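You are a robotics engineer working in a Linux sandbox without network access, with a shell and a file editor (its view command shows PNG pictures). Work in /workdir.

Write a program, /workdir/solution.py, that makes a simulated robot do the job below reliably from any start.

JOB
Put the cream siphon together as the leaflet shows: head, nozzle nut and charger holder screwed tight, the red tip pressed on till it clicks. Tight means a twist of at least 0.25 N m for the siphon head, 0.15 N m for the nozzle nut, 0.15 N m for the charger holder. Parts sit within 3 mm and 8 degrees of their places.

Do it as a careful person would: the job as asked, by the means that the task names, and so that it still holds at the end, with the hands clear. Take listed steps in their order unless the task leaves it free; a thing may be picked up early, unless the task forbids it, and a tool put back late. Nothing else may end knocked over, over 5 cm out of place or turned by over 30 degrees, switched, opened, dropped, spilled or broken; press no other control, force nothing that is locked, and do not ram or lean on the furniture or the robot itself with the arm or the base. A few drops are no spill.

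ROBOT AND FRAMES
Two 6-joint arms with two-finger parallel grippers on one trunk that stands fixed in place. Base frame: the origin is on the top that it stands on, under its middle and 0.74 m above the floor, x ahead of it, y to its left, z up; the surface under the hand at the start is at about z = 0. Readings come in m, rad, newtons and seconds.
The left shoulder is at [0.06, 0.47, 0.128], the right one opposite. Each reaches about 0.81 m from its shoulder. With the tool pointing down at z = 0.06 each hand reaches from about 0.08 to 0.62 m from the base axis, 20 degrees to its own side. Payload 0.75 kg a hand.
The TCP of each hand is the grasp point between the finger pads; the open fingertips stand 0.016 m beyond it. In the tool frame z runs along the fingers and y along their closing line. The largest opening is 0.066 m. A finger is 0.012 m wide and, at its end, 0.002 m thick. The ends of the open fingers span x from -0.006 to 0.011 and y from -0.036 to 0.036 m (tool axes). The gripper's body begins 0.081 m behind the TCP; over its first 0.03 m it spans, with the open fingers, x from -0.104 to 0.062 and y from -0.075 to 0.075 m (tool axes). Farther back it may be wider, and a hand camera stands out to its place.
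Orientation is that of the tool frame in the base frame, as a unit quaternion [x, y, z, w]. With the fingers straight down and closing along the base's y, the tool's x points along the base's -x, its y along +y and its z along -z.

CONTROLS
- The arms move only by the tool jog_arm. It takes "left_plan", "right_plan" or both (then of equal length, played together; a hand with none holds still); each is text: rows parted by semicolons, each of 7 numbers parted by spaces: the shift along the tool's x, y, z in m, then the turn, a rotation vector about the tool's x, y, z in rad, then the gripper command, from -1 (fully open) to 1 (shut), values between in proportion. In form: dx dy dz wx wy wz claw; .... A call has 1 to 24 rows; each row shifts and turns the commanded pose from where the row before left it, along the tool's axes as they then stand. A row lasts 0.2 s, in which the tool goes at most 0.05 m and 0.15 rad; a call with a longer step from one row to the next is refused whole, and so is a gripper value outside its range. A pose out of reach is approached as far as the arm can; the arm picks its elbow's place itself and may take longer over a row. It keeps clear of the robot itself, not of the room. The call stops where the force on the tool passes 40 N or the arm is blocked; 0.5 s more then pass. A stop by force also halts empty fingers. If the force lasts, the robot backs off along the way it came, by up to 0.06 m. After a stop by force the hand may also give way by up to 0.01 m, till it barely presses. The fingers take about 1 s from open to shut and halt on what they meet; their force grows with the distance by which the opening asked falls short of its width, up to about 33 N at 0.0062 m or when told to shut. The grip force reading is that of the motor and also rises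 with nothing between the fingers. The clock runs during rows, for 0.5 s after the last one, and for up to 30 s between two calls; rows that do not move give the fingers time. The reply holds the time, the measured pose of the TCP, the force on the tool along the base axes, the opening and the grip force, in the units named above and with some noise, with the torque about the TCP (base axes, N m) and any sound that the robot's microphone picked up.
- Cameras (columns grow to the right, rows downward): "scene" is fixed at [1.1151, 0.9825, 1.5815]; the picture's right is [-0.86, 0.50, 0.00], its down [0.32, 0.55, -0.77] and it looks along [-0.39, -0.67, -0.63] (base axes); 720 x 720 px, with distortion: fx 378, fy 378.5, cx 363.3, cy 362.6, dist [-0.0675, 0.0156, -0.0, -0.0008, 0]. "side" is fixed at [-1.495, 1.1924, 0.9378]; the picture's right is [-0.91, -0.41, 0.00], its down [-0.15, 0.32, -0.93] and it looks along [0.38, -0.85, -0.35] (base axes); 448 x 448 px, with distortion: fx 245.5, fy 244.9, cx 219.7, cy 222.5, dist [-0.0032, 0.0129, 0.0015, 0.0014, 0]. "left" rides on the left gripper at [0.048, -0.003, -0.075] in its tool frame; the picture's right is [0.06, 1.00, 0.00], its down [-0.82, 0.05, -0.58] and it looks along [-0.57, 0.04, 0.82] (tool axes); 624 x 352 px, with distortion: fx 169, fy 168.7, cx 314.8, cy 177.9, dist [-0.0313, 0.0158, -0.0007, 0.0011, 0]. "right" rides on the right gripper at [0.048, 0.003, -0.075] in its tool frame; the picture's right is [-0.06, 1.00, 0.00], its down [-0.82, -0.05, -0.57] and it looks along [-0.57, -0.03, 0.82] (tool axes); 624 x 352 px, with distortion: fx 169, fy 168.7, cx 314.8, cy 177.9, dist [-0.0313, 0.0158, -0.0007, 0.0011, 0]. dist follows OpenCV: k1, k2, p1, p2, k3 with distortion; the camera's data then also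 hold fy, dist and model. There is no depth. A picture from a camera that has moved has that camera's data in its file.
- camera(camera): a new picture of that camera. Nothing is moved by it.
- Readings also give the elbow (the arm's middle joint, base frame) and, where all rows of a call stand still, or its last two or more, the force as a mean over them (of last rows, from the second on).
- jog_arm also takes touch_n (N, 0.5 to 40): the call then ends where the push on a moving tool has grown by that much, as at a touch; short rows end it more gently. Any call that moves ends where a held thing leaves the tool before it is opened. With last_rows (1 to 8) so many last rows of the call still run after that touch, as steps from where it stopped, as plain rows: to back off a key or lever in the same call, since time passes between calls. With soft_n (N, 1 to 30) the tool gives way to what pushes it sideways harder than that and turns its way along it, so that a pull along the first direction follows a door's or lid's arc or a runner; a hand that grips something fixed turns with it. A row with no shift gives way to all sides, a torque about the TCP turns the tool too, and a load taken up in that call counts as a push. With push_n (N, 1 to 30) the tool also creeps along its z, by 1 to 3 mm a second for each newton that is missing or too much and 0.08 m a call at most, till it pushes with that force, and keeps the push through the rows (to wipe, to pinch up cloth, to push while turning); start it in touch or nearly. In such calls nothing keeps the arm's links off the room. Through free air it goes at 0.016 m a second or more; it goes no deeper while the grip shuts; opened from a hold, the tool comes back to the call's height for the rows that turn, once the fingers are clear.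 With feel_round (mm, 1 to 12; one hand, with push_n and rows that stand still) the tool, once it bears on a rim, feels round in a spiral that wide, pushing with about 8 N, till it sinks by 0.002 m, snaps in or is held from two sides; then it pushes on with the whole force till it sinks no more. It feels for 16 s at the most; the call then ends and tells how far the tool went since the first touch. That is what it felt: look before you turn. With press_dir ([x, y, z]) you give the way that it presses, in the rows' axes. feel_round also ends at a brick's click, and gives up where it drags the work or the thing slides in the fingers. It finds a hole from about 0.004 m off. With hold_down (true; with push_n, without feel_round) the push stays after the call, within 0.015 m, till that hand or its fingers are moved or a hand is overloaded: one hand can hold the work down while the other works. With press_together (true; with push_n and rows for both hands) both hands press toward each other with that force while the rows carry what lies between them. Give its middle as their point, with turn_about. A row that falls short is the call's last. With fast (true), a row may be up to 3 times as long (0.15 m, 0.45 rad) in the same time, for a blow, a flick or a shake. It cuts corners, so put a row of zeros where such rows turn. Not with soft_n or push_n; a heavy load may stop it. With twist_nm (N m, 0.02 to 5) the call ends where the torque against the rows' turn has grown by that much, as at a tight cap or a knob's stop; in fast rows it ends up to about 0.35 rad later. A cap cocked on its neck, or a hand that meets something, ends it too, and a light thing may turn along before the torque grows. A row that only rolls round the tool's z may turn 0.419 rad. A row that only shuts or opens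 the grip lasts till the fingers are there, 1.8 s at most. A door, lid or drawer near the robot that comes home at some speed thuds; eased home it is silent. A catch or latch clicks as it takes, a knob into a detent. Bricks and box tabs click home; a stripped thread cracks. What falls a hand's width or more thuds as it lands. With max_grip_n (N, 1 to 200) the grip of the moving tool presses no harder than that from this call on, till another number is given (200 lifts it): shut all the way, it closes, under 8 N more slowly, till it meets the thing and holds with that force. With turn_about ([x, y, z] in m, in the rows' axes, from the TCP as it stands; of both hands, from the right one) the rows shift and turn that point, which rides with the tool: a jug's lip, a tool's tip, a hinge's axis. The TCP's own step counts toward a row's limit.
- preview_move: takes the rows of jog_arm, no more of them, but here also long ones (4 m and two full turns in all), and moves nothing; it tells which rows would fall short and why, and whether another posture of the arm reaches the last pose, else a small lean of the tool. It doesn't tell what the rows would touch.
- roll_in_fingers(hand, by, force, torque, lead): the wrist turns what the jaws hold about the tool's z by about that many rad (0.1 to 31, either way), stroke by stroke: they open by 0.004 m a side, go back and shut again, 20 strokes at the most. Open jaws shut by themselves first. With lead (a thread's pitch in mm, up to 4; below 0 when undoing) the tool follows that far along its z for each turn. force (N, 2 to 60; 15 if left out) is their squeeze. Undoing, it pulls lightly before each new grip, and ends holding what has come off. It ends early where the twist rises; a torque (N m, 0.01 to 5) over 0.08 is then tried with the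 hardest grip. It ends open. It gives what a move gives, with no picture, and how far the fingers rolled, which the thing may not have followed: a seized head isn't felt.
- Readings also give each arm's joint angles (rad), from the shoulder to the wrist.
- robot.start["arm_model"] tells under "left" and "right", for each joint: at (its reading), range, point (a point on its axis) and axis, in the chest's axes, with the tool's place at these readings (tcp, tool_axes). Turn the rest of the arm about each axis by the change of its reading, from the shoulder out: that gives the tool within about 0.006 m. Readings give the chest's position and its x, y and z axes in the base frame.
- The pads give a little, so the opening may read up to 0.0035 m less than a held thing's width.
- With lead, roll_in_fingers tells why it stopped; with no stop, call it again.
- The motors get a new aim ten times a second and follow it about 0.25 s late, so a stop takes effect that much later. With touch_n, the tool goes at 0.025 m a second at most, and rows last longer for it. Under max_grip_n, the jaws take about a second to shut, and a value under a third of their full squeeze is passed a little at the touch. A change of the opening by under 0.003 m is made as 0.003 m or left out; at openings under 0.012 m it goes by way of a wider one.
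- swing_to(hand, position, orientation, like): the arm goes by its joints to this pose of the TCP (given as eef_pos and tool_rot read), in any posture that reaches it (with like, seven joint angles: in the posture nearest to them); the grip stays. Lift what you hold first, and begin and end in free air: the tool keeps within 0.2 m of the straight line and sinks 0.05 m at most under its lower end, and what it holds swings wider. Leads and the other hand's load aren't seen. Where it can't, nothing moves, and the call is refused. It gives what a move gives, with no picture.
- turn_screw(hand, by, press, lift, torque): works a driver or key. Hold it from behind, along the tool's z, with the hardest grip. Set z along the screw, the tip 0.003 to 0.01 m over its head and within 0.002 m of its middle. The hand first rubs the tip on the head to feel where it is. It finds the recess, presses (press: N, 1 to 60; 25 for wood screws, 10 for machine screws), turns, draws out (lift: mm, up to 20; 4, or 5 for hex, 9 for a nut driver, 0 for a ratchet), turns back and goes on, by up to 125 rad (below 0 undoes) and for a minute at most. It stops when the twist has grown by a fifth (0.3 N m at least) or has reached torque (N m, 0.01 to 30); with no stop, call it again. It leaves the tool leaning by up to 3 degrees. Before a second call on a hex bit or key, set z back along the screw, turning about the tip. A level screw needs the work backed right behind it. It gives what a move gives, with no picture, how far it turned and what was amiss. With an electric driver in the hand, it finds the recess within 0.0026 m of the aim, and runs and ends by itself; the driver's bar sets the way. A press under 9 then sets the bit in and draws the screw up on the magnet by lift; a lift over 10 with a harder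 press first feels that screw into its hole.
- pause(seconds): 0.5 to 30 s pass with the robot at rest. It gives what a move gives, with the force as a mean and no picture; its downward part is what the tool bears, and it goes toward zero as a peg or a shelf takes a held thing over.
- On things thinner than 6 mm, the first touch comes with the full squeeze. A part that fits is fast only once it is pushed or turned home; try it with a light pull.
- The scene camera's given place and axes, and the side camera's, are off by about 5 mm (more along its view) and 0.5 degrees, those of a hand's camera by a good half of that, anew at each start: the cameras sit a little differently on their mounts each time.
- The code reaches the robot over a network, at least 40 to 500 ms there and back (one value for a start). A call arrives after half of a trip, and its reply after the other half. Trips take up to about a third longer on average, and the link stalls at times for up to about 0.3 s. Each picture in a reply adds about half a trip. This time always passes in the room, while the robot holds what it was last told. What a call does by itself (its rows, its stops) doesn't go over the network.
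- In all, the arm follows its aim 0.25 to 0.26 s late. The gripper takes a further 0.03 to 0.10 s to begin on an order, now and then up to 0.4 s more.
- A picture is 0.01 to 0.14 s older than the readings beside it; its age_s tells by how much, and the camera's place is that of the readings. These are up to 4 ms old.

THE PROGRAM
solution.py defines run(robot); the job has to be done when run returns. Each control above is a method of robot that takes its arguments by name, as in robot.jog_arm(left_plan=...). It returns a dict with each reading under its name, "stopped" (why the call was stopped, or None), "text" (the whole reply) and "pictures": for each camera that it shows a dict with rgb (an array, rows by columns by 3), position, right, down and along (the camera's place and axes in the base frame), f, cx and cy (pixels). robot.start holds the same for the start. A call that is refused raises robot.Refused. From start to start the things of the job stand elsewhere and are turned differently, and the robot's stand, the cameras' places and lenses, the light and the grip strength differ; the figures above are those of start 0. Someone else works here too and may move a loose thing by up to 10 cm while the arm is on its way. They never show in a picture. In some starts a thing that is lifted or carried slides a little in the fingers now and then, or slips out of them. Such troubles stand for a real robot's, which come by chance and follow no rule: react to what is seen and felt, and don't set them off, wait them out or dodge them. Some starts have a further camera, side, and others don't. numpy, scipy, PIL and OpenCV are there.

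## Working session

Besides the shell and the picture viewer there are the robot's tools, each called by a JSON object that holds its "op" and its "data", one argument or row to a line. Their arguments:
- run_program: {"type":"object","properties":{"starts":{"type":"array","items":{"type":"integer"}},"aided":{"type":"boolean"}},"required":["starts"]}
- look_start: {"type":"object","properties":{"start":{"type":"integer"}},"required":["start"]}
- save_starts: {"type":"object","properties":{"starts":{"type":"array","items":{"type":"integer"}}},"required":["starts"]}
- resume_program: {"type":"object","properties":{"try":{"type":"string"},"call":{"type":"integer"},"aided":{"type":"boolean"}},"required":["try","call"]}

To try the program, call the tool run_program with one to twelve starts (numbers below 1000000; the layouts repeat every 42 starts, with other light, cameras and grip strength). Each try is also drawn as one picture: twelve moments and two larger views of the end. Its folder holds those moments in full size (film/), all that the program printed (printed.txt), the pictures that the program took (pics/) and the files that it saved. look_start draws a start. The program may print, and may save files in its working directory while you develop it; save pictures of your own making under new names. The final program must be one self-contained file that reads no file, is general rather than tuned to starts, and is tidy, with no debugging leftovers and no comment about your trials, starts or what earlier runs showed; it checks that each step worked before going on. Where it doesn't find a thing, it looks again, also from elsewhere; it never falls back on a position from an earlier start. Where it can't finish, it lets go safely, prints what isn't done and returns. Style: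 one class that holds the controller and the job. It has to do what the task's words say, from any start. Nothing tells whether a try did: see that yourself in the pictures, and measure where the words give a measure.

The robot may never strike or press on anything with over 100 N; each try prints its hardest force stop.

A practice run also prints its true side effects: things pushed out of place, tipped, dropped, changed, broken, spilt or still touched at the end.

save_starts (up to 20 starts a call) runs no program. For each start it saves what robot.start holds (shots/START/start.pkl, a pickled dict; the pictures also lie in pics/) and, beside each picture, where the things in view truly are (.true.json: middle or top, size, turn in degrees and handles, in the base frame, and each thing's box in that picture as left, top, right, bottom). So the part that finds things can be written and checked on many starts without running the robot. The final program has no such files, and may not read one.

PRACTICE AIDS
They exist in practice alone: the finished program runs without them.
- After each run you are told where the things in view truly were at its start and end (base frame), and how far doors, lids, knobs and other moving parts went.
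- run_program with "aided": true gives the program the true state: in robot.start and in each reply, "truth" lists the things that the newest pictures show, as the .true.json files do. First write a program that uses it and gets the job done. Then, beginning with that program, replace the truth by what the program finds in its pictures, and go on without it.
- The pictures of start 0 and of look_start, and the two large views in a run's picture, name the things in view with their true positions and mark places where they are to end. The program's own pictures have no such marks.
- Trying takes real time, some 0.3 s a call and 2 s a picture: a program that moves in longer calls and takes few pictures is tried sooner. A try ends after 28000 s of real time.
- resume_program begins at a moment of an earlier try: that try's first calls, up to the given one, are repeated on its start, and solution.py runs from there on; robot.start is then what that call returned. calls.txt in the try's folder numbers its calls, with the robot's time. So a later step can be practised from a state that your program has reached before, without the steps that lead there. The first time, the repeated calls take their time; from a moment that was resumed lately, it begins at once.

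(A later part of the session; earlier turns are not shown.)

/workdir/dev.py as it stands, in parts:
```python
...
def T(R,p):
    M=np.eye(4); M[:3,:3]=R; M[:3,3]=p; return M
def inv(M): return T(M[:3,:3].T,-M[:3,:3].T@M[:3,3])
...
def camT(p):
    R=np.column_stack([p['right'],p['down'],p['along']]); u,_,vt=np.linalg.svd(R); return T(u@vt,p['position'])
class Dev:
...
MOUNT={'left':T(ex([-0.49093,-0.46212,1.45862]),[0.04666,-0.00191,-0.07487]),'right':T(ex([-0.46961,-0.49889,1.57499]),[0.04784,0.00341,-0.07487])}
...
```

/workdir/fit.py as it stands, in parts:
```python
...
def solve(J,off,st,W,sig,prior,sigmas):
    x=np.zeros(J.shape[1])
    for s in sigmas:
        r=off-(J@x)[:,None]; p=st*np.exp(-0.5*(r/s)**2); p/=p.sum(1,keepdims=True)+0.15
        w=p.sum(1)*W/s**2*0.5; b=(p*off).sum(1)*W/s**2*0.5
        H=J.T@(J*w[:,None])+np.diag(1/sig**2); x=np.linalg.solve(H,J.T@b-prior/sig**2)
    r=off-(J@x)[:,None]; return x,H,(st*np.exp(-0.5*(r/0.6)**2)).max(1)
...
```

View /workdir/v/a.png

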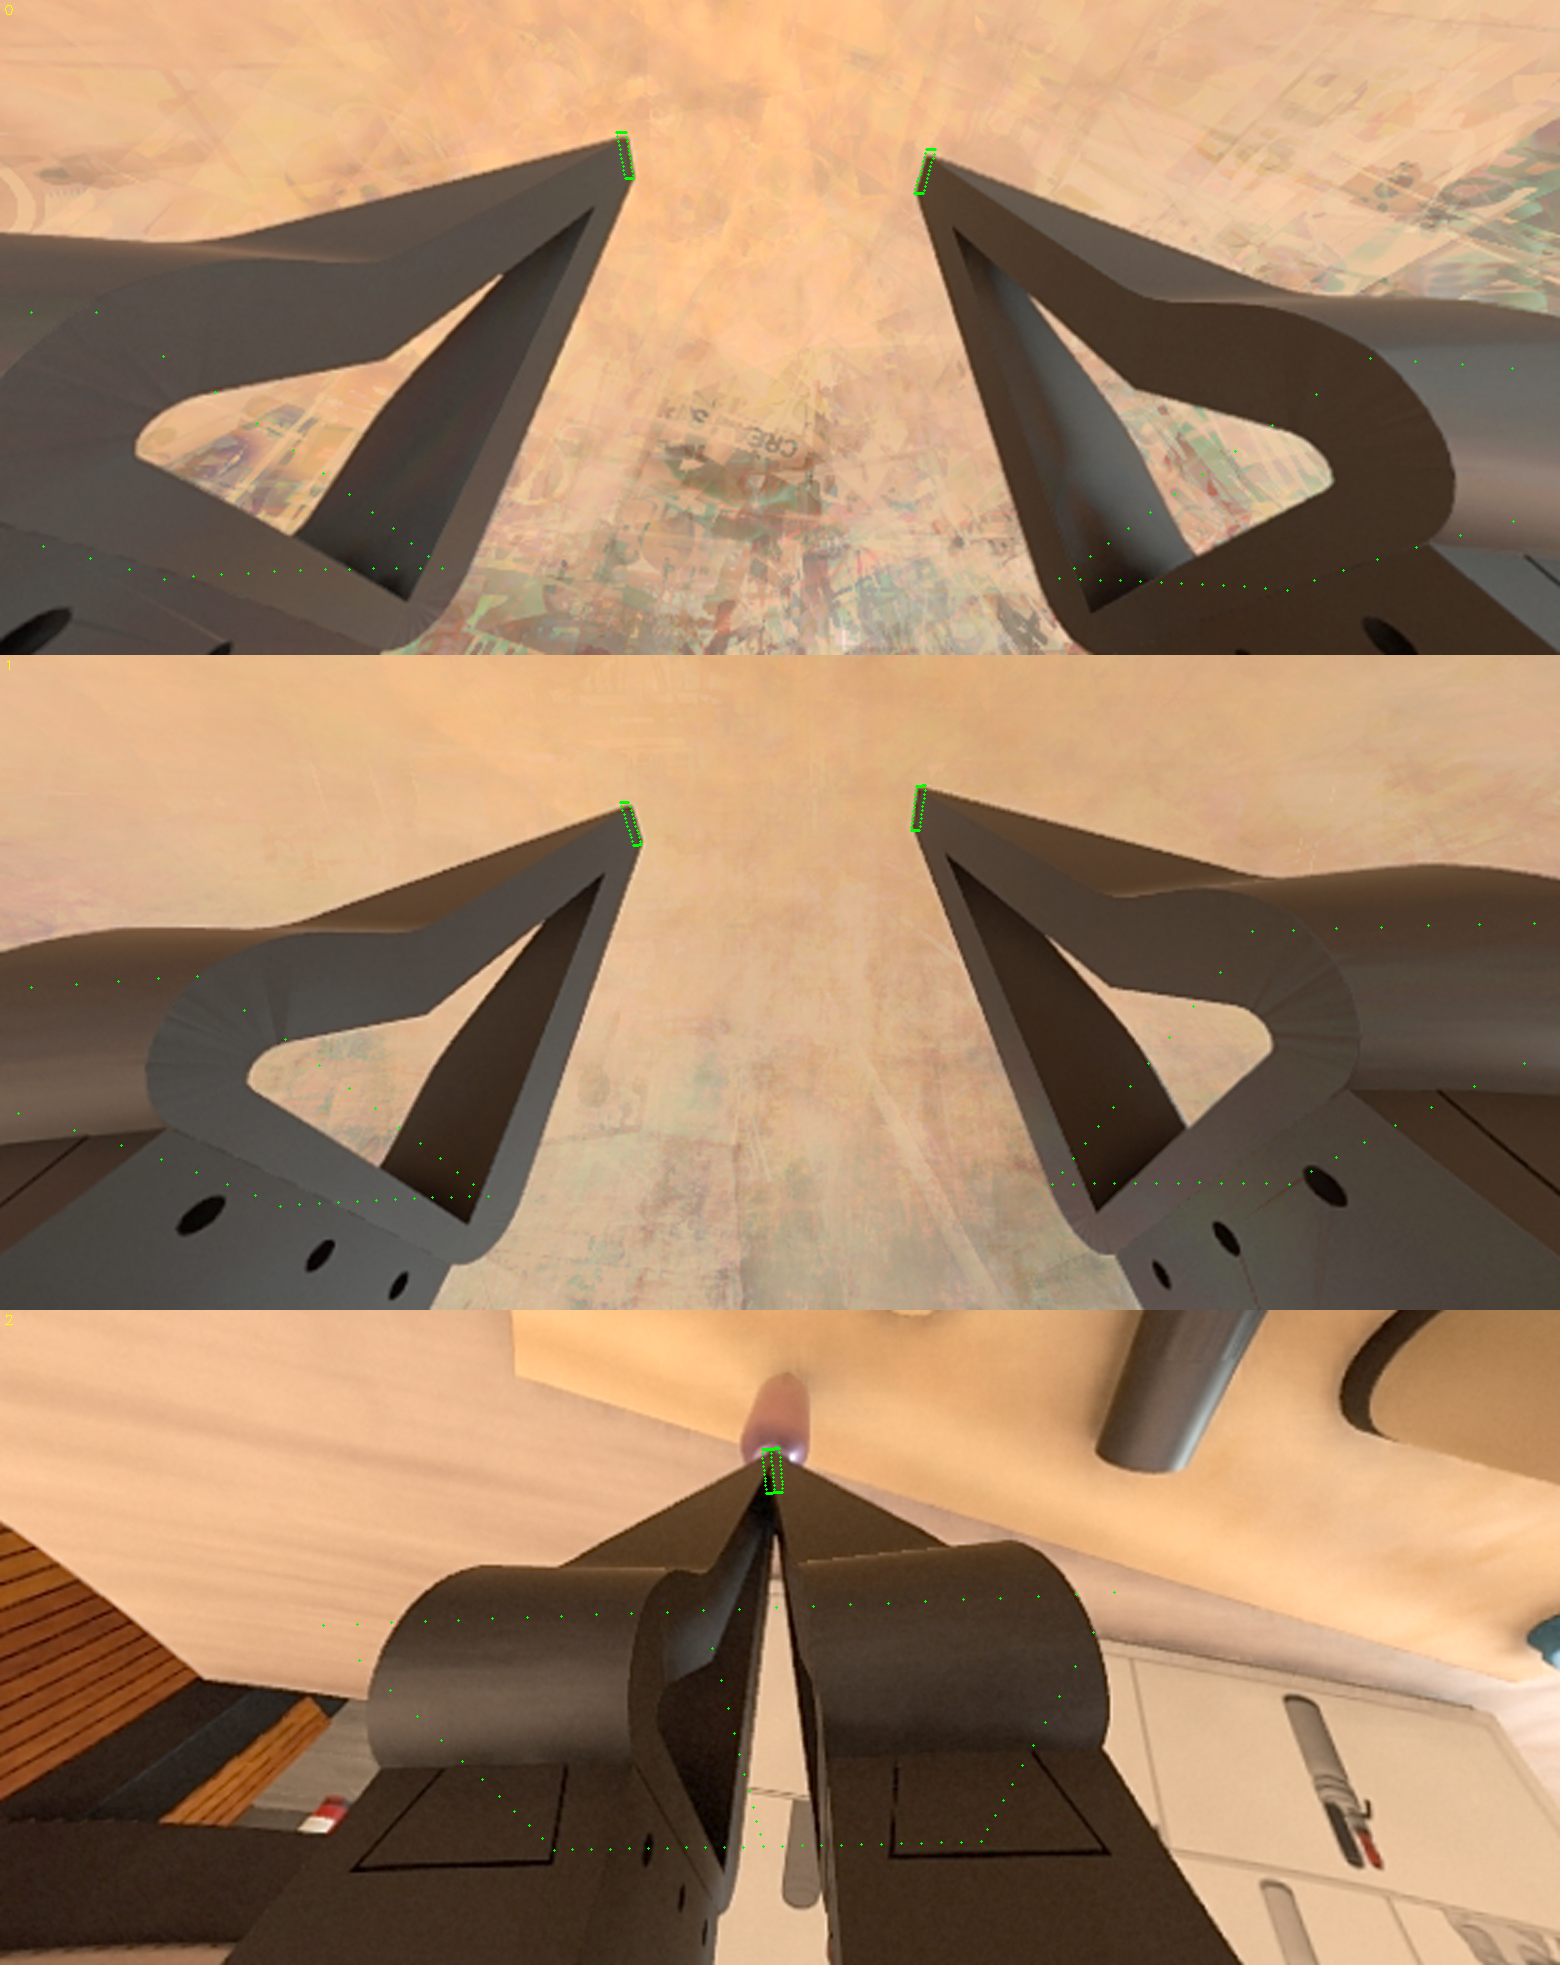

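```bash
mkdir -p /workdir/src; cd /workdir/src; cat > a_head.py <<'EOF'
"""Puts the cream siphon together with two arms, guided by the two hand cameras.

The arms first calibrate themselves from pictures of the room. Each part is then found by fitting its
outline to several pictures, taken up, lined up over its seat while the other hand's camera watches from
the side, set in, and screwed or pressed home while the other hand holds the bottle.
"""
from itertools import combinations
from types import SimpleNamespace as Record

import cv2
import numpy as np
from scipy import ndimage
from scipy.sparse import coo_matrix, csgraph
from scipy.spatial import ConvexHull, cKDTree
from scipy.spatial.transform import Rotation

MM = 0.001
UP = np.array([0.0, 0.0, 1.0])

# ---------------------------------------------------------------- geometry


def unit(v):
    v = np.asarray(v, float)
    return v / np.maximum(np.linalg.norm(v, axis=-1, keepdims=True), 1e-12)


def length(v):
    return np.linalg.norm(v, axis=-1)


def turn(axis, angle):
    """Rotation about a coordinate axis, for one angle or an array of them."""
    angle = np.asarray(angle, float)
    i, j = (axis + 1) % 3, (axis + 2) % 3
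    R = np.zeros(angle.shape + (3, 3))
    R[..., axis, axis] = 1
    R[..., i, i] = R[..., j, j] = np.cos(angle)
    R[..., j, i] = np.sin(angle)
    R[..., i, j] = -np.sin(angle)
    return R


def rotation(v):
    return Rotation.from_rotvec(v).as_matrix()


def rotvec(R):
    return Rotation.from_matrix(R).as_rotvec()


def pose(R=np.eye(3), p=(0.0, 0.0, 0.0)):
    R, p = np.asarray(R, float), np.asarray(p, float)
    M = np.zeros(np.broadcast_shapes(R.shape[:-2], p.shape[:-1]) + (4, 4))
    M[..., :3, :3], M[..., :3, 3], M[..., 3, 3] = R, p, 1
    return M


def invert(M):
    R = np.swapaxes(M[..., :3, :3], -1, -2)
    return pose(R, -(R @ M[..., :3, 3:])[..., 0])


def apply(M, points):
    return np.asarray(points) @ np.swapaxes(M[..., :3, :3], -1, -2) + (M[..., None, :3, 3] if M.ndim > 2 else M[:3, 3])


def shifted(M, by):
    return pose(M[..., :3, :3], M[..., :3, 3] + by)


def frame(z, x=(1.0, 0.013, 0.007)):
    """Axes with the given z, and with x as near to the given one as can be."""
    z = unit(z)
    y = unit(np.cross(z, x))
    return np.stack([np.cross(y, z), y, np.broadcast_to(z, y.shape)], -1)


def pointing(heading, tilt=0.0, lean=0.0):
    """Tool axes: fingers down, then tilted toward the heading that the hand's camera faces."""
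    return turn(2, heading) @ turn(1, -np.asarray(tilt)) @ turn(0, lean) @ np.diag([-1.0, 1.0, -1.0])


def between(A, B, shares):
    swing = rotvec(B[:3, :3] @ A[:3, :3].T)
    return pose(rotation(np.outer(shares, swing)) @ A[:3, :3], A[:3, 3] + np.outer(shares, B[:3, 3] - A[:3, 3]))


def skew(v):
    return np.cross(np.eye(3), v[..., None, :])


# ---------------------------------------------------------------- the arms

SIDE = {"left": 1.0, "right": -1.0}
OTHER = {"left": "right", "right": "left"}
SHOULDER = np.array([0.06, 0.47, 0.128])
UPPER_ARM = np.array([0.05955, 0.0, 0.3])
FOREARM, HAND = 0.3, 0.1997
LOWEST = np.array([-3.054, -1.815, 0.035, -3.054, -1.832, -3.054])
HIGHEST = np.array([3.054, 1.221, 3.106, 3.054, 2.199, 3.054])
PLAY = np.array([0.003, 0.015, 0.003, 0.001, 0.001, 0.001])  # half of each joint's dead band from friction
TRAVEL = np.array([1.5, 1.5, 1.2, 0.7, 0.8, 0.5])  # what a radian of each joint counts in a path's length
WIDEST = 0.066
PAD = np.array([0.003, 0.0, 0.006])  # middle of the finger pads, tool frame

# Balls that cover the hand (x, y, z, radius in mm); those of a finger count y from its inner face.
FINGER_BALLS = MM * np.array([
    (0, 1.5, 13, 3), (6.5, 1.5, 13, 3), (0, 2.5, 6, 3.5), (7, 2.5, 6, 3.5), (1, 4.5, -3, 4.5), (8, 4.5, -3, 4.5),
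    (1, 6.5, -13, 6), (11, 6.5, -13, 6), (2, 9, -26, 8), (13, 9, -26, 8), (4, 15, -44, 13), (18, 15, -44, 13),
    (5, 19, -62, 16), (18, 19, -62, 16)])
BODY_BALLS = MM * np.array(
    [(x, y, -100, 24) for x in (-15, 15) for y in (-58, -29, 0, 29, 58)]
    + [(47, 0, -86, 19), (-52, 0, -115, 28), (-84, 0, -114, 26), (-70, 0, -135, 26), (-7, 0, -148, 46), (0, 0, -200, 45)])
# A finger as two convex pieces, by cross sections: z, least x, greatest x, inner y, outer y in mm.
FINGER_PIECES = ([(16, -2.5, 9, 0, 2), (-37, -7, 21, 1.3, 21)],
                 [(-35, -7, 20, 1.3, 20), (-44, -8, 30, 1.5, 32), (-60, -9, 33, 2, 35), (-85, -12, 14, 2.5, 45)])
BODY_PIECES = ([(-75, -35, 35, -78, 78), (-130, -35, 35, -78, 78)], [(-95, -106, -30, -25, 25), (-150, -90, -30, -25, 25)],
               [(-130, -45, 35, -40, 40), (-240, -45, 45, -45, 45)])


def chain(side, q):
    """Tool pose, joint axes and a point on each axis, for one set of joint angles or many."""
    q = np.moveaxis(np.asarray(q, float), -1, 0)
    upper = turn(2, -side * q[0]) @ turn(1, q[1])
    fore = upper @ turn(1, q[2] - np.pi / 2)
    bent = fore @ turn(0, -side * q[3]) @ turn(1, q[4])
    R = bent @ turn(0, -side * q[5]) @ turn(1, np.pi / 2)
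    zero = np.zeros(upper.shape[:-1])
    shoulder = zero + SHOULDER * (1, side, 1)
    elbow = shoulder + upper @ UPPER_ARM
    wrist = elbow + FOREARM * fore[..., 0]
    axes = np.stack([zero - side * UP, upper[..., 1], upper[..., 1], -side * fore[..., 0], bent[..., 1], -side * bent[..., 0]], -2)
    return pose(R, wrist + HAND * R[..., 2]), axes, np.stack([shoulder, shoulder, elbow, wrist, wrist, wrist], -2)


def jacobian(side, q, point=(0.0, 0.0, 0.0)):
    tool, axes, pivots = chain(side, q)
    return np.vstack([np.cross(axes, apply(tool, point) - pivots).T, axes.T])


def postures(side, tool):
    """Both wrist postures for each tool pose; NaN where it is out of reach."""
    span = tool[..., :3, 3] - HAND * tool[..., :3, 2] - SHOULDER * (1, side, 1)
    heading, out, far, upper = np.arctan2(span[..., 1], span[..., 0]), length(span[..., :2]), length(span), length(UPPER_ARM)
    with np.errstate(invalid="ignore"):
        lean = np.arctan2(out, span[..., 2]) - np.arccos((upper ** 2 + far ** 2 - FOREARM ** 2) / (2 * upper * far))
    pitch = -np.arctan2(span[..., 2] - upper * np.cos(lean), out - upper * np.sin(lean))
    lift = lean - np.arctan2(UPPER_ARM[0], UPPER_ARM[2])
    A = turn(1, -pitch) @ turn(2, -heading) @ tool[..., :3, :3] @ turn(1, -np.pi / 2)
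    return np.stack([np.stack([-side * heading, lift, pitch - lift + np.pi / 2,
                               -side * np.arctan2(s * A[..., 1, 0], -s * A[..., 2, 0]), s * np.arccos(A[..., 0, 0].clip(-1, 1)),
                               -side * np.arctan2(s * A[..., 0, 1], s * A[..., 0, 2])], -1) for s in (1, -1)], -2)


def nearest(options, q):
    """Of two wrist postures the one nearer to q, with its rolls counted on from those of q."""
    options = q + (options - q + np.pi) % (2 * np.pi) - np.pi
    return options[np.argmin(np.abs(options - q).sum(-1))]


def weight_torque(side, q):
    """About the torque that each joint bears from the arm's weight."""
    tool, axes, pivots = chain(side, q)
    shoulder, elbow, wrist = (pivots[..., i:i + 1, :] for i in (0, 2, 3))
    links = (((shoulder + elbow) / 2, 8.0, 1), ((elbow + wrist) / 2, 7.0, 2),
             (wrist + 0.09 * tool[..., None, :3, 2] - 0.02 * tool[..., None, :3, 0], 9.0, 5))
    return sum(weight * (np.cross(middle - pivots, -UP) * axes).sum(-1) * (np.arange(6) <= last) for middle, weight, last in links)


# An arm's errors: joint offsets, joint sag per N m, shift and tilt of its foot, shift and turn of its camera.
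ERROR_SPREAD = np.array([0.035] * 6 + [1e-6, 0.002, 0.003, 0.005, 0.005, 0.005]
                        + [0.002, 0.002, 0.002, 0.003, 0.003, 1e-6] + [0.003] * 3 + [0.005] * 3)


def foot_pose(side, errors):
    R, foot = rotation(errors[15:18]), SHOULDER * (1, side, 0)
    return pose(R, foot - R @ foot + errors[12:15])


def true_angles(side, errors, q):
    return q + errors[:6] + errors[6:12] * weight_torque(side, q)


def true_tool(side, errors, q):
    return foot_pose(side, errors) @ chain(side, true_angles(side, errors, q))[0]


def true_mount(errors, mount):
    return pose(rotation(errors[21:24]), errors[18:21]) @ mount


def hand_balls(opening):
    fingers = FINGER_BALLS + (0, opening / 2, 0, 0)
    return np.vstack([fingers, fingers * (1, -1, 1, 1), BODY_BALLS])


def hull(sections, side=1, offset=0.0):
    corners = [(x * MM, side * (y * MM + offset), z * MM) for z, x0, x1, y0, y1 in sections for x in (x0, x1) for y in (y0, y1)]
    return np.unique(ConvexHull(corners).equations.round(7), axis=0)


def hand_hulls(opening, body):
    fingers = [hull(piece, side, opening / 2) for piece in FINGER_PIECES for side in (1, -1)]
    return fingers + [hull(piece) for piece in BODY_PIECES if body]


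def behind_hulls(hulls, eye, points, margin):
    """Which points are hidden from the eye by convex pieces; the pieces count wider by a margin per metre of distance."""
    hidden = np.zeros(len(points), bool)
    rays = points - eye
    for planes in hulls:
        start = planes[:, :3] @ eye + planes[:, 3]
        rate = rays @ planes[:, :3].T - margin * length(rays)[:, None]
        at = -start / np.where(np.abs(rate) < 1e-12, 1e-12, rate)
        hidden |= np.where(rate < 0, at, 0).max(1).clip(0) < np.where(rate >= 0, at, 1).min(1).clip(max=1)
    return hidden


EOF
cat > b_parts.py <<'EOF'
# ---------------------------------------------------------------- the parts

SAMPLE = 0.6 * MM  # spacing of outline points
DEPTH_CELL = 0.25 * MM


def solid(profile, place=np.eye(4)):
    """A solid of revolution. The profile is a closed outline: radius, height (mm) and how plainly that corner shows."""
    table = np.array(profile, float)
    corners, creases = table[:, :2] * MM, table[:, 2]
    steps = np.roll(corners, -1, 0) - corners
    normals = unit(steps[:, ::-1] * (1, -1))
    rings, walls = [], []
    for corner, step, before, after, crease in zip(corners, steps, np.roll(normals, 1, 0), normals, creases):
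        convex = before[0] * after[1] - before[1] * after[0] > 0
        if corner[0] > 0 and (convex or crease):
            angles = np.linspace(0, 2 * np.pi, int(2 * np.pi * corner[0] / SAMPLE), endpoint=False)
            rings.append(np.column_stack([np.tile([*corner, *before, *after, crease, convex], (len(angles), 1)), angles]))
        if after[0] > 0.05:
            count = max(1, round(length(step) / SAMPLE))
            walls.append(np.column_stack([corner + np.outer((np.arange(count) + 0.5) / count, step), np.tile(after, (count, 1))]))
    radius, low, high = corners[:, 0].max(), corners[:, 1].min(), corners[:, 1].max()
    middle = int(radius / DEPTH_CELL) + 3
    filled = np.zeros((int((high - low) / DEPTH_CELL) + 6, 2 * middle + 1), np.uint8)
    for side in (1, -1):
        cv2.fillPoly(filled, [np.round(16 * ((corners * (side, 1) - (0, low)) / DEPTH_CELL + (middle, 2))).astype(np.int32)], 1, shift=4)
    depth = cv2.distanceTransform(filled, cv2.DIST_L2, 5)[:, middle:] * DEPTH_CELL
    return Record(place=place, rings=np.vstack(rings), walls=np.vstack(walls), depth=depth, radius=radius, low=low, high=high)


def rod(start, end, radius):
    start, end = np.array(start, float), np.array(end, float)
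    size = length(end - start)
    return solid([(0, 0, 0), (radius, 0, 0), (radius, size, 0), (0, size, 0)], pose(frame(end - start, (0, 1, 0)), start * MM))


def outline(body, eye, stride):
    """Contours and creases of a solid as seen from the eye: points, tangents, outward normals, weights, contour flags."""
    away, bearing = np.hypot(eye[0], eye[1]), np.arctan2(eye[1], eye[0])
    r, z, r0, z0, r1, z1, crease, convex, angle = body.rings[::stride].T
    across, above = away * np.cos(angle - bearing) - r, eye[2] - z
    front0, front1 = r0 * across + z0 * above > 0, r1 * across + z1 * above > 0
    contour = (front0 != front1) & (convex > 0)
    keep = contour | (front0 & front1 & (crease > 0))
    rings = np.column_stack([r, z, r0 + r1, z0 + z1, angle, np.where(contour, 1, crease), contour])[keep]
    walls = body.walls[stride // 2::stride]
    cosine = (walls[:, 0] - walls[:, 3] * (eye[2] - walls[:, 1]) / walls[:, 2]) / max(away, 1e-9)
    walls, cosine = walls[np.abs(cosine) < 1], cosine[np.abs(cosine) < 1]
    walls = [np.column_stack([walls, bearing + side * np.arccos(cosine), np.ones((len(walls), 2))]) for side in (1, -1)]
    r, z, out, rise, angle, weight, contour = np.vstack([rings, *walls]).T
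    radial = np.column_stack([np.cos(angle), np.sin(angle), 0 * angle])
    normals = unit(radial * out[:, None] + UP * rise[:, None])
    tangents = np.cross(UP, radial)
    tangents[len(rings):] = np.cross(normals, tangents)[len(rings):]
    return radial * r[:, None] + UP * z[:, None], tangents, normals, weight, contour > 0


def behind_solid(body, eye, points):
    """Which points the solid hides from the eye, all in the solid's frame."""
    rays = eye - points
    far = length(rays)
    rays = rays / far[:, None]
    flat = np.maximum((rays[:, :2] ** 2).sum(1), 1e-9)
    middle = -(points[:, :2] * rays[:, :2]).sum(1) / flat
    half = np.sqrt(np.maximum(middle ** 2 - ((points[:, :2] ** 2).sum(1) - body.radius ** 2) / flat, 0))
    ends = (np.array([[body.low], [body.high]]) - points[:, 2]) / np.where(np.abs(rays[:, 2]) < 1e-9, 1e-9, rays[:, 2])
    first = np.maximum(np.maximum(middle - half, ends.min(0)), 0)
    last = np.minimum(np.minimum(middle + half, ends.max(0)), far)
    hidden = last - first > 0.7 * MM
    along = first[hidden, None] + (last - first)[hidden, None] * np.linspace(0.1, 0.98, 26) ** 1.5
    inside = points[hidden, None] + rays[hidden, None] * along[..., None]
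    rows = ((inside[..., 2] - body.low) / DEPTH_CELL + 2.5).astype(int).clip(0, len(body.depth) - 1)
    columns = (length(inside[..., :2]) / DEPTH_CELL + 0.5).astype(int).clip(0, body.depth.shape[1] - 1)
    hidden[hidden] = (body.depth[rows, columns] > 0.55 * MM).any(1)
    return hidden


VALVE = np.array([16.0, 0.0, 0.0]) * MM  # the two bosses, in the head's frame
INLET = np.array([-15.6, 0.0, 0.0]) * MM
# Each part's z runs from the end that goes on first to the end that stays on top.
SHAPES = {
    "bottle": [solid([(0, 0, 0), (30, 0, 1), (30, 9, 1), (29.9, 107, 0), (28.5, 115, 0), (24.2, 123, 0), (24, 140, 1),
                      (21.4, 140, 1), (21.4, 100, 0), (0, 100, 0)])],
    "gasket": [solid([(15.8, 0, 1), (20.3, 0, 1), (20.3, 8.3, 0), (23.3, 8.3, 1), (23.3, 11, 1), (15.8, 11, 1)])],
    "head": [solid([(0, 22, 0), (25, 22, 0), (25, 0, 1), (29.9, 0, 1), (29.9, 15, 0.3), (29.9, 22, 0), (26.9, 28.3, 1), (0, 28.3, 0)]),
             solid([(4.3, 26, 0), (7.1, 26, 0), (7.1, 28.3, 0.3), (7.1, 46, 1), (4.3, 46, 1)], pose(p=VALVE)),
             solid([(4.8, 26, 0), (9.2, 26, 0), (9.2, 28.3, 0.3), (9.2, 42.3, 1), (4.8, 42.3, 1)], pose(p=INLET)),
             rod((23, 0, 37), (36, 0, 38), 3), rod((35, 0, 38), (47, 0, 12), 3)],
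    "piston": [solid([(0, 0, 0), (3.5, 0, 1), (3.5, 17.5, 0), (5.9, 17.5, 1), (5.9, 26, 0.5), (0, 26, 0)])],
    "nut": [solid([(7.5, 0, 1), (11.5, 0, 1), (11.5, 18, 0.3), (11.2, 21.5, 1), (4.5, 21.5, 0.3), (4.5, 34, 1), (3.2, 34, 1),
                   (3.2, 18, 0), (7.5, 18, 0)])],
    "charger": [solid([(0, 0, 0), (4.2, 0, 1), (4.2, 11, 0.3), (6.9, 14.8, 0), (8.8, 20, 0), (8.8, 56, 0), (7.7, 60.3, 0),
                       (4.5, 64, 0.3), (0, 64, 0)])],
    "holder": [solid([(10, 0, 0.7), (13.5, 0, 0.7), (13.5, 66, 0), (11.5, 73, 0.3), (0, 73, 0), (0, 69, 0), (10, 69, 0)])],
    "tip": [solid([(4.7, 0, 1), (7.7, 0, 0.7), (7.7, 16, 0), (9.1, 25.7, 0), (7.9, 32.8, 0), (5.5, 37.6, 0.5), (4.5, 37.6, 1)])],
    "nest": [solid([(4.5, 0, 0), (16, 0, 0.5), (16, 14, 0.7), (4.5, 14, 1)])],
}
HEIGHT = {name: solids[0].high for name, solids in SHAPES.items()}
RADIUS = {name: solids[0].radius for name, solids in SHAPES.items()}


def distance_to(name, place, points):
    """About how far the points are from a part."""
    least = np.inf
    for body in SHAPES[name]:
        local = apply(invert(place @ body.place), points)
        sides = length(local[..., :2]) - body.radius
        ends = np.abs(local[..., 2] - (body.low + body.high) / 2) - (body.high - body.low) / 2
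        least = np.minimum(least, np.hypot(sides.clip(0), ends.clip(0)) + np.maximum(sides, ends).clip(max=0))
    return least


def part_balls(name):
    radius, height = RADIUS[name], HEIGHT[name]
    size = min(radius, height / 2)
    ring = [(0, 0)] if size > 0.9 * radius else [(np.cos(a), np.sin(a)) for a in np.arange(10) * np.pi / 5]
    levels = np.linspace(size, height - size, int(np.ceil((height - 2 * size) / size)) + 1)
    balls = [((radius - size) * x, (radius - size) * y, z, 1.15 * size) for x, y in ring for z in levels]
    extras = [(*apply(body.place, (0, 0, z)), 1.4 * body.radius) for body in SHAPES[name][1:] for z in (body.low, body.high)]
    return np.array(balls + extras)


def middle_of(name, place):
    return apply(place, (0, 0, HEIGHT[name] / 2))


# ---------------------------------------------------------------- pictures


def picture_pose(picture):
    u, _, v = np.linalg.svd(np.column_stack([picture["right"], picture["down"], picture["along"]]))
    return pose(u @ v, picture["position"])


def lens_of(picture):
    return Record(focal=np.array([picture["f"], picture.get("fy", picture["f"])]), centre=np.array([picture["cx"], picture["cy"]]),
                  warp=np.array(picture.get("dist", [0.0] * 5), float), size=np.array(picture["rgb"].shape[1::-1]))


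def project(lens, camera, points):
    local = (points - camera[:3, 3]) @ camera[:3, :3]
    flat = local[..., :2] / np.maximum(local[..., 2:], 1e-4)
    r2 = np.minimum((flat ** 2).sum(-1, keepdims=True), 9)
    k1, k2, p1, p2 = lens.warp[:4]
    warped = flat * (1 + k1 * r2 + k2 * r2 ** 2 + 2 * (flat @ (p2, p1))[..., None]) + r2 * (p2, p1)
    return warped * lens.focal + lens.centre


def rays_of(lens, pixels):
    matrix = np.array([[lens.focal[0], 0, lens.centre[0]], [0, lens.focal[1], lens.centre[1]], [0, 0, 1]])
    flat = cv2.undistortPointsIter(np.asarray(pixels, float).reshape(-1, 1, 2), matrix, lens.warp, None, None, (3, 40, 1e-9))
    return unit(np.column_stack([flat[:, 0], np.ones(len(flat))]))


def sample(image, pixels):
    grid = np.float32(pixels).reshape(-1, pixels.shape[-2], 2)
    values = cv2.remap(image, grid, None, cv2.INTER_LINEAR, borderMode=cv2.BORDER_REPLICATE)
    return values.reshape(pixels.shape[:-1] + image.shape[2:])


def in_sight(view, points, margin=2.0):
    """Which points lie in the picture, and not behind a hand (margin in pixels)."""
    pixels = project(view.lens, view.camera, points)
    seen = (pixels > 2).all(-1) & (pixels < view.lens.size - 3).all(-1)
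    for to_tool, hulls in view.hands:
        seen[seen] = ~behind_hulls(hulls, apply(to_tool, view.camera[:3, 3]), apply(to_tool, points[seen]), margin / view.lens.focal[0])
    return seen


def features(view):
    """Corner features off the robot's hands: their rays in the camera's frame, and their descriptions."""
    grey = cv2.cvtColor(view.rgb, cv2.COLOR_RGB2GRAY)
    points, marks = cv2.SIFT_create(1200, contrastThreshold=0.012).detectAndCompute(grey, None)
    rays = rays_of(view.lens, np.array([point.pt for point in points]) - 0.25)
    keep = in_sight(view, apply(view.camera, 2 * rays), margin=7)
    return rays[keep], np.sqrt(marks / marks.sum(1, keepdims=True))[keep]


def matches(first, second, cameras):
    (rays0, marks0), (rays1, marks1) = first, second
    alike = marks0 @ marks1.T
    best = alike.argmax(1)
    runner_up, winner = np.sqrt(2 - 2 * np.partition(alike, -2, 1)[:, -2:].clip(max=1)).T
    i = np.flatnonzero((alike.argmax(0)[best] == np.arange(len(best))) & (winner < 0.8 * runner_up))
    plane = unit(np.cross(cameras[1][:3, 3] - cameras[0][:3, 3], rays0[i] @ cameras[0][:3, :3].T))
    i = i[np.abs((plane * (rays1[best[i]] @ cameras[1][:3, :3].T)).sum(1)) < 0.2]
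    if len(i) >= 10:
        flat0, flat1 = (rays[:, :2] / rays[:, 2:] for rays in (rays0[i], rays1[best[i]]))
        agree = cv2.findEssentialMat(flat0, flat1, np.eye(3), cv2.RANSAC, 0.999, 0.006)[1]
        if agree is not None and agree.sum() >= 10:
            return np.column_stack([i, best[i]])[agree.ravel() > 0]
    return np.zeros((0, 2), int)


def tracks(views):
    """Features seen in three pictures or more: for each sighting its picture, its track and its ray."""
    found = [features(view) for view in views]
    first = np.cumsum([0] + [len(rays) for rays, _ in found])
    links = np.vstack([matches(found[a], found[b], (views[a].camera, views[b].camera)) + first[[a, b]]
                       for a, b in combinations(range(len(views)), 2)])
    track = csgraph.connected_components(coo_matrix((np.ones(len(links)), links.T), (first[-1],) * 2), directed=False)[1]
    picture = np.repeat(np.arange(len(views)), np.diff(first))
    sightings = np.bincount(track)
    pictures = np.bincount(np.unique(track * len(views) + picture) // len(views))
    keep = ((sightings >= 3) & (sightings == pictures))[track]
    return picture[keep], np.unique(track[keep], return_inverse=True)[1], np.vstack([rays for rays, _ in found])[keep]


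def summed(index, values, count):
    total = np.zeros((count,) + values.shape[1:])
    np.add.at(total, index, values)
    return total


def adjust_bundle(cameras_of, spread, picture, track, rays, focal):
    """The errors with which all sightings agree; also the tracked points, their scatter (m) and the misses (pixels)."""
    errors = np.zeros(len(spread))
    cameras = cameras_of(errors)
    n, m = len(cameras), track.max() + 1
    seen = (cameras[picture, :3, :3] @ rays[..., None])[..., 0]
    eyes, across = cameras[picture, :3, 3], np.eye(3) - seen[:, :, None] * seen[:, None]
    points = np.linalg.solve(summed(track, across, m) + 1e-6 * np.eye(3), summed(track, across @ eyes[..., None], m))[..., 0]
    ahead = summed(track, ((points[track] - eyes) * seen).sum(1), m) / np.bincount(track)
    unlikely = ((ahead < 0.1) | (ahead > 3))[track]
    points[track[unlikely]] = (eyes + seen)[unlikely]
    for step in range(20):
        cameras = cameras_of(errors)
        moved = np.array([cameras_of(errors + 1e-6 * e) for e in np.eye(len(errors))])
        spin = moved[..., :3, :3] @ np.swapaxes(cameras[:, :3, :3], 1, 2)
        by_error = np.concatenate([moved[..., :3, 3] - cameras[:, :3, 3], spin[..., [2, 0, 1], [1, 2, 0]]], -1).reshape(len(errors), -1).T / 1e-6
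        seen = (cameras[picture, :3, :3] @ rays[..., None])[..., 0]
        span = points[track] - cameras[picture, :3, 3]
        far, toward = length(span), unit(span)
        miss = (toward - seen) * focal
        trust = (1 / (1 + (length(miss) / max(0.5, 10 * 0.7 ** step)) ** 2) / 0.3 ** 2)[:, None, None]
        by_point = (np.eye(3) - toward[:, :, None] * toward[:, None]) * (focal / far)[:, None, None]
        by_camera = np.concatenate([-by_point, skew(seen) * focal], 2)
        point_t, camera_t = trust * np.swapaxes(by_point, 1, 2), trust * np.swapaxes(by_camera, 1, 2)
        ranges = summed(track, far, m) / np.bincount(track)
        scatter = np.linalg.inv(summed(track, point_t @ by_point, m) + np.eye(3) / (0.3 * ranges[:, None, None]) ** 2)
        point_pull = summed(track, point_t @ miss[..., None], m)
        shared = np.zeros((m, n, 6, 3))
        shared[track, picture] = camera_t @ by_point
        shared = shared.reshape(m, 6 * n, 3)
        reduced = -np.tensordot(shared @ scatter, shared, ((0, 2), (0, 2)))
        for i, block in enumerate(summed(picture, camera_t @ by_camera, n)):
            reduced[6 * i:6 * i + 6, 6 * i:6 * i + 6] += block
        pull = summed(picture, camera_t @ miss[..., None], n).ravel() - (shared @ (scatter @ point_pull)).sum(0).ravel()
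        change = -np.linalg.solve(by_error.T @ reduced @ by_error + np.diag(spread ** -2), by_error.T @ pull + errors / spread ** 2)
        moves = -(scatter @ (point_pull + ((by_error @ change) @ shared)[..., None]))[..., 0]
        errors = errors + change
        points = points + moves * np.minimum(1, 0.4 * ranges / (length(moves) + 1e-9))[:, None]
    return errors, points, np.sqrt(np.trace(scatter, axis1=1, axis2=2)), length(miss)


EOF
cat > c_fit.py <<'EOF'
# ---------------------------------------------------------------- fitting outlines to pictures


def visible_outline(view, parts, screens, spacing=2.0):
    """The outline points of the parts (name: place) that the picture can show; the screens only hide."""
    eye, pieces = view.camera[:3, 3], []
    for name, place in parts.items():
        stride = max(1, round(spacing * length(middle_of(name, place) - eye) / view.lens.focal[0] / SAMPLE))
        for body in SHAPES[name]:
            M = place @ body.place
            points, tangents, normals, weights, contour = outline(body, apply(invert(M), eye), stride)
            pieces.append((apply(M, points), tangents @ M[:3, :3].T, normals @ M[:3, :3].T, weights, contour, np.full(len(points), name)))
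    columns = [np.concatenate(column) for column in zip(*pieces)]
    points = columns[0]
    seen = in_sight(view, points)
    for name, place in {**screens, **parts}.items():
        for body in SHAPES[name]:
            back = invert(place @ body.place)
            seen[seen] = ~behind_solid(body, apply(back, eye), apply(back, points[seen]))
    return [column[seen] for column in columns]


def edges_near(view, parts, screens, reach):
    """For each outline point the picture's edges across it, within reach pixels: their offsets and strengths."""
    points, tangents, normals, weights, contour, names = visible_outline(view, parts, screens)
    if len(points) < 4:
        return None
    pixels = project(view.lens, view.camera, points)
    slopes = np.stack([project(view.lens, view.camera, points + 1e-5 * e) - pixels for e in np.eye(3)], -1) / 1e-5
    along = unit((slopes @ tangents[..., None])[..., 0])
    across = along[:, ::-1] * (-1, 1)
    across *= np.where((across * (slopes @ normals[..., None])[..., 0]).sum(1) < 0, -1, 1)[:, None]
    steps = np.arange(-2 * reach - 3, 2 * reach + 4) / 2
    line = pixels[:, None] + across[:, None] * steps[:, None]
    colours = sum(sample(view.smooth, line + k * along[:, None]) for k in (-1.0, 0.0, 1.0)) / 3
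    change = ndimage.convolve1d(length(colours[:, 2:] - colours[:, :-2]), [0.25, 0.5, 0.25], 1)
    before, here, after = change[:, 1:-3], change[:, 2:-2], change[:, 3:-1]
    peak = (here >= before) & (here > after)
    offsets = steps[3:-3] + peak * 0.25 * (after - before) / np.maximum(2 * here - before - after, 1e-6)
    strengths = peak * here ** 2 / (here ** 2 + 5.0 ** 2)
    best = np.argsort(-strengths, 1)[:, :reach + 1]
    return Record(points=points, pixels=pixels, across=across, weights=weights, names=names, contour=contour, slopes=(across[:, None] @ slopes)[:, 0],
                  offsets=np.take_along_axis(offsets, best, 1), strengths=np.take_along_axis(strengths, best, 1))


def agreement(offsets, strengths, shift, width):
    return strengths * np.exp(-0.5 * ((offsets - shift[..., None]) / width) ** 2)


def group(parts, shift, tilt=0.0, spin=0.0, pivot=None):
    """Parts that move as one, with the spread of their place: shift (m), tilt and spin about the vertical (rad)."""
    name, place = next(iter(parts.items()))
    spread = np.r_[np.broadcast_to(shift, 3), tilt, tilt, spin] + 1e-6
    return Record(parts=dict(parts), spread=spread, pivot=middle_of(name, place) if pivot is None else np.array(pivot), score=0.0)


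def fit(groups, views, screens=(), slack=0.0004, reaches=(6, 3, 2)):
    """Moves the groups till their outlines lie on the pictures' edges. Each camera may be off by its slack."""
    slack = np.broadcast_to(slack, len(views))
    spread = np.concatenate([g.spread for g in groups] + [np.repeat(slack + 1e-6, 3)])
    total = np.zeros(len(spread))
    views = [Record(**vars(view)) for view in views]
    screens = dict(screens)
    for reach in reaches:
        everything = {**screens, **{name: place for g in groups for name, place in g.parts.items()}}
        found, blocks, owners = [], [], []
        for i, g in enumerate(groups):
            g.score, g.count, g.scatter = 0.0, 0, np.diag(g.spread ** 2)
            for j, view in enumerate(views):
                edges = edges_near(view, g.parts, everything, reach)
                if edges:
                    block = np.zeros((len(edges.points), len(spread)))
                    block[:, 6 * i:6 * i + 6] = np.hstack([edges.slopes, np.cross(edges.points - g.pivot, edges.slopes)])
                    block[:, 6 * len(groups) + 3 * j:][:, :3] = -edges.slopes
                    found.append(edges)
                    blocks.append(block)
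                    owners.append(np.full(len(block), i))
        if not found:
            return groups
        J, owner = np.vstack(blocks), np.concatenate(owners)
        offsets, strengths, weights = (np.concatenate([getattr(e, key) for e in found]) for key in ("offsets", "strengths", "weights"))
        change = np.zeros(len(spread))
        for width in np.geomspace(0.5 * reach, max(0.5, 0.2 * reach), 10):
            shares = agreement(offsets, strengths, J @ change, width)
            shares *= (0.4 * weights / width ** 2 / (shares.sum(1) + 0.15))[:, None]
            information = J.T @ (J * shares.sum(1)[:, None]) + np.diag(spread ** -2)
            change = np.linalg.solve(information, J.T @ (shares * offsets).sum(1) - total / spread ** 2)
        total += change
        met, scatter = agreement(offsets, strengths, J @ change, 0.7).max(1), np.linalg.inv(information)
        for i, g in enumerate(groups):
            shift, R = change[6 * i:6 * i + 3], rotation(change[6 * i + 3:6 * i + 6])
            g.parts = {name: pose(R, g.pivot + shift - R @ g.pivot) @ place for name, place in g.parts.items()}
            g.pivot, g.count, g.scatter = g.pivot + shift, (owner == i).sum(), scatter[6 * i:6 * i + 6, 6 * i:6 * i + 6]
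            g.score = (met * weights)[owner == i].sum() / (weights[owner == i].sum() + 5)
        for view, shift in zip(views, change[6 * len(groups):].reshape(-1, 3)):
            view.camera = shifted(view.camera, shift)
            view.hands = [(to_tool @ pose(p=-shift), hulls) for to_tool, hulls in view.hands[:1]] + view.hands[1:]
    return groups


EOF
cat > d_motion.py <<'EOF'
# ---------------------------------------------------------------- the job

CELL = 0.01  # the map of what stands round the parts
MAP_CORNER = np.array([-0.3, -0.8, 0.0])
MAP_X, MAP_Y = np.meshgrid(MAP_CORNER[0] + CELL * np.arange(120), MAP_CORNER[1] + CELL * np.arange(161), indexing="ij")
BOARD = 0.01  # the parts lie on the table or on a board this thick
MARGIN = 0.02  # kept from everything on the way
# Poses of the right hand for the first pictures (x, y, z, heading, tilt, lean); the left hand mirrors them.
SURVEY = SURVEY_POSES
REST = (0.24, -0.42, 0.28, 0.3, 0.0, 0.0)


class SiphonJob:
    """The controller of both arms and the steps of the leaflet."""

    class Trouble(Exception):
        """A step did not go as it should."""

    def __init__(self, robot):
        self.robot = robot
        self.random = np.random.default_rng(0)
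        self.arms = {}
        for hand, side in SIDE.items():
            model, picture = robot.start["arm_model"][hand], robot.start["pictures"][hand]
            q = np.delete(model["at"], 2)
            self.arms[hand] = Record(side=side, q=q, aim=chain(side, q)[0], play=np.zeros(6), grip=-1.0, opening=WIDEST, load=None,
                                     errors=np.zeros(len(ERROR_SPREAD)), lens=lens_of(picture),
                                     mount=invert(chain(side, q)[0]) @ picture_pose(picture))
        self.places = {}  # where the parts that are in no hand stand or lie
        self.built = ["bottle"]
        self.set_relief(np.where(MAP_X > 0.45, 0.27, 0.15) * (length(np.dstack([MAP_X, np.abs(MAP_Y)]) - SHOULDER[:2]) > 0.15))

    # ------------------------------------------------------------ moving

    def call(self, name, **arguments):
        reply = getattr(self.robot, name)(**arguments)
        for hand, arm in self.arms.items():
            if hand + "_eef_pos" in reply:
                q = np.delete(reply[hand + "_joint angles"], 2)
                J = jacobian(arm.side, q)[:3]
                rest = reply[hand + "_eef_pos"] - chain(arm.side, q)[0][:3, 3]
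                arm.q = q + np.linalg.solve(J.T @ J + 0.03 * np.eye(6), J.T @ rest)
                arm.opening = reply[hand + "_grip_width"]
        return reply

    def tool(self, hand):
        arm = self.arms[hand]
        return true_tool(arm.side, arm.errors, arm.q)

    def angles(self, hand, tools):
        """The joint readings, in both wrist postures, at which the tool truly has these poses."""
        arm = self.arms[hand]
        q = postures(arm.side, invert(foot_pose(arm.side, arm.errors)) @ tools) - arm.errors[:6]
        return q - arm.errors[6:12] * weight_torque(arm.side, q)

    def aimed(self, hand):
        arm = self.arms[hand]
        q = nearest(postures(arm.side, arm.aim), arm.q)
        return arm.q if np.isnan(q).any() or np.abs(q - arm.q).max() > 0.5 else q

    def send(self, hand, aims, grip=None, **options):
        """Plays commanded poses as rows, and keeps track of the commanded pose."""
        arm = self.arms[hand]
        arm.grip = arm.grip if grip is None else grip
        steps = []
        for before, after in zip([arm.aim, *aims], aims):
            step = invert(before) @ after
            count = int(max(length(step[:3, 3]) / 0.048, length(rotvec(step[:3, :3])) / 0.145)) + 1
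            steps += list(between(before, after, np.arange(1, count + 1) / count))
        for batch in np.array_split(steps, (len(steps) + 23) // 24):
            moves = invert(np.array([arm.aim, *batch[:-1]])) @ batch
            rows = np.column_stack([moves[:, :3, 3], rotvec(moves[:, :3, :3]), np.full(len(batch), arm.grip)])
            reply = self.call("jog_arm", **{hand + "_plan": "; ".join(" ".join(f"{v:.6f}" for v in row) for row in rows)}, **options)
            arm.aim = batch[-1]
            if reply["stopped"]:
                arm.aim = chain(arm.side, arm.q)[0]
                break
        return reply

    def follow(self, hand, path, grip=None, **options):
        """Moves the joints along a path of readings, leading each joint by its dead band."""
        arm = self.arms[hand]
        start, aimed = arm.q, self.aimed(hand)
        play, aims = arm.play, []
        for before, q in zip([start, *path], path):
            play = np.clip(play + 15 * (q - before), -PLAY, PLAY)
            aims.append(q + aimed - start + play - arm.play)
        reply = self.send(hand, list(chain(arm.side, aims)[0]), grip, **options)
        arm.play = np.clip(play + (self.aimed(hand) - aims[-1]) * bool(reply["stopped"]) + 0.5 * (path[-1] - arm.q), -PLAY, PLAY)
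        return reply

    def line(self, hand, goal, step=0.015, start=None):
        """Joint readings along the straight way of the tool to the goal, or None."""
        arm = self.arms[hand]
        path = [arm.q if start is None else start]
        here = true_tool(arm.side, arm.errors, path[0])
        move = invert(here) @ goal
        count = int(max(length(move[:3, 3]), 0.15 * length(rotvec(move[:3, :3]))) / step) + 1
        for options in self.angles(hand, between(here, goal, np.arange(1, count + 1) / count)):
            path.append(nearest(options, path[-1]))
        path = np.array(path[1:])
        return path if ((path > LOWEST) & (path < HIGHEST)).all() else None

    def glide(self, hand, goal, step=0.015, grip=None, **options):
        path = self.line(hand, goal, step)
        if path is None:
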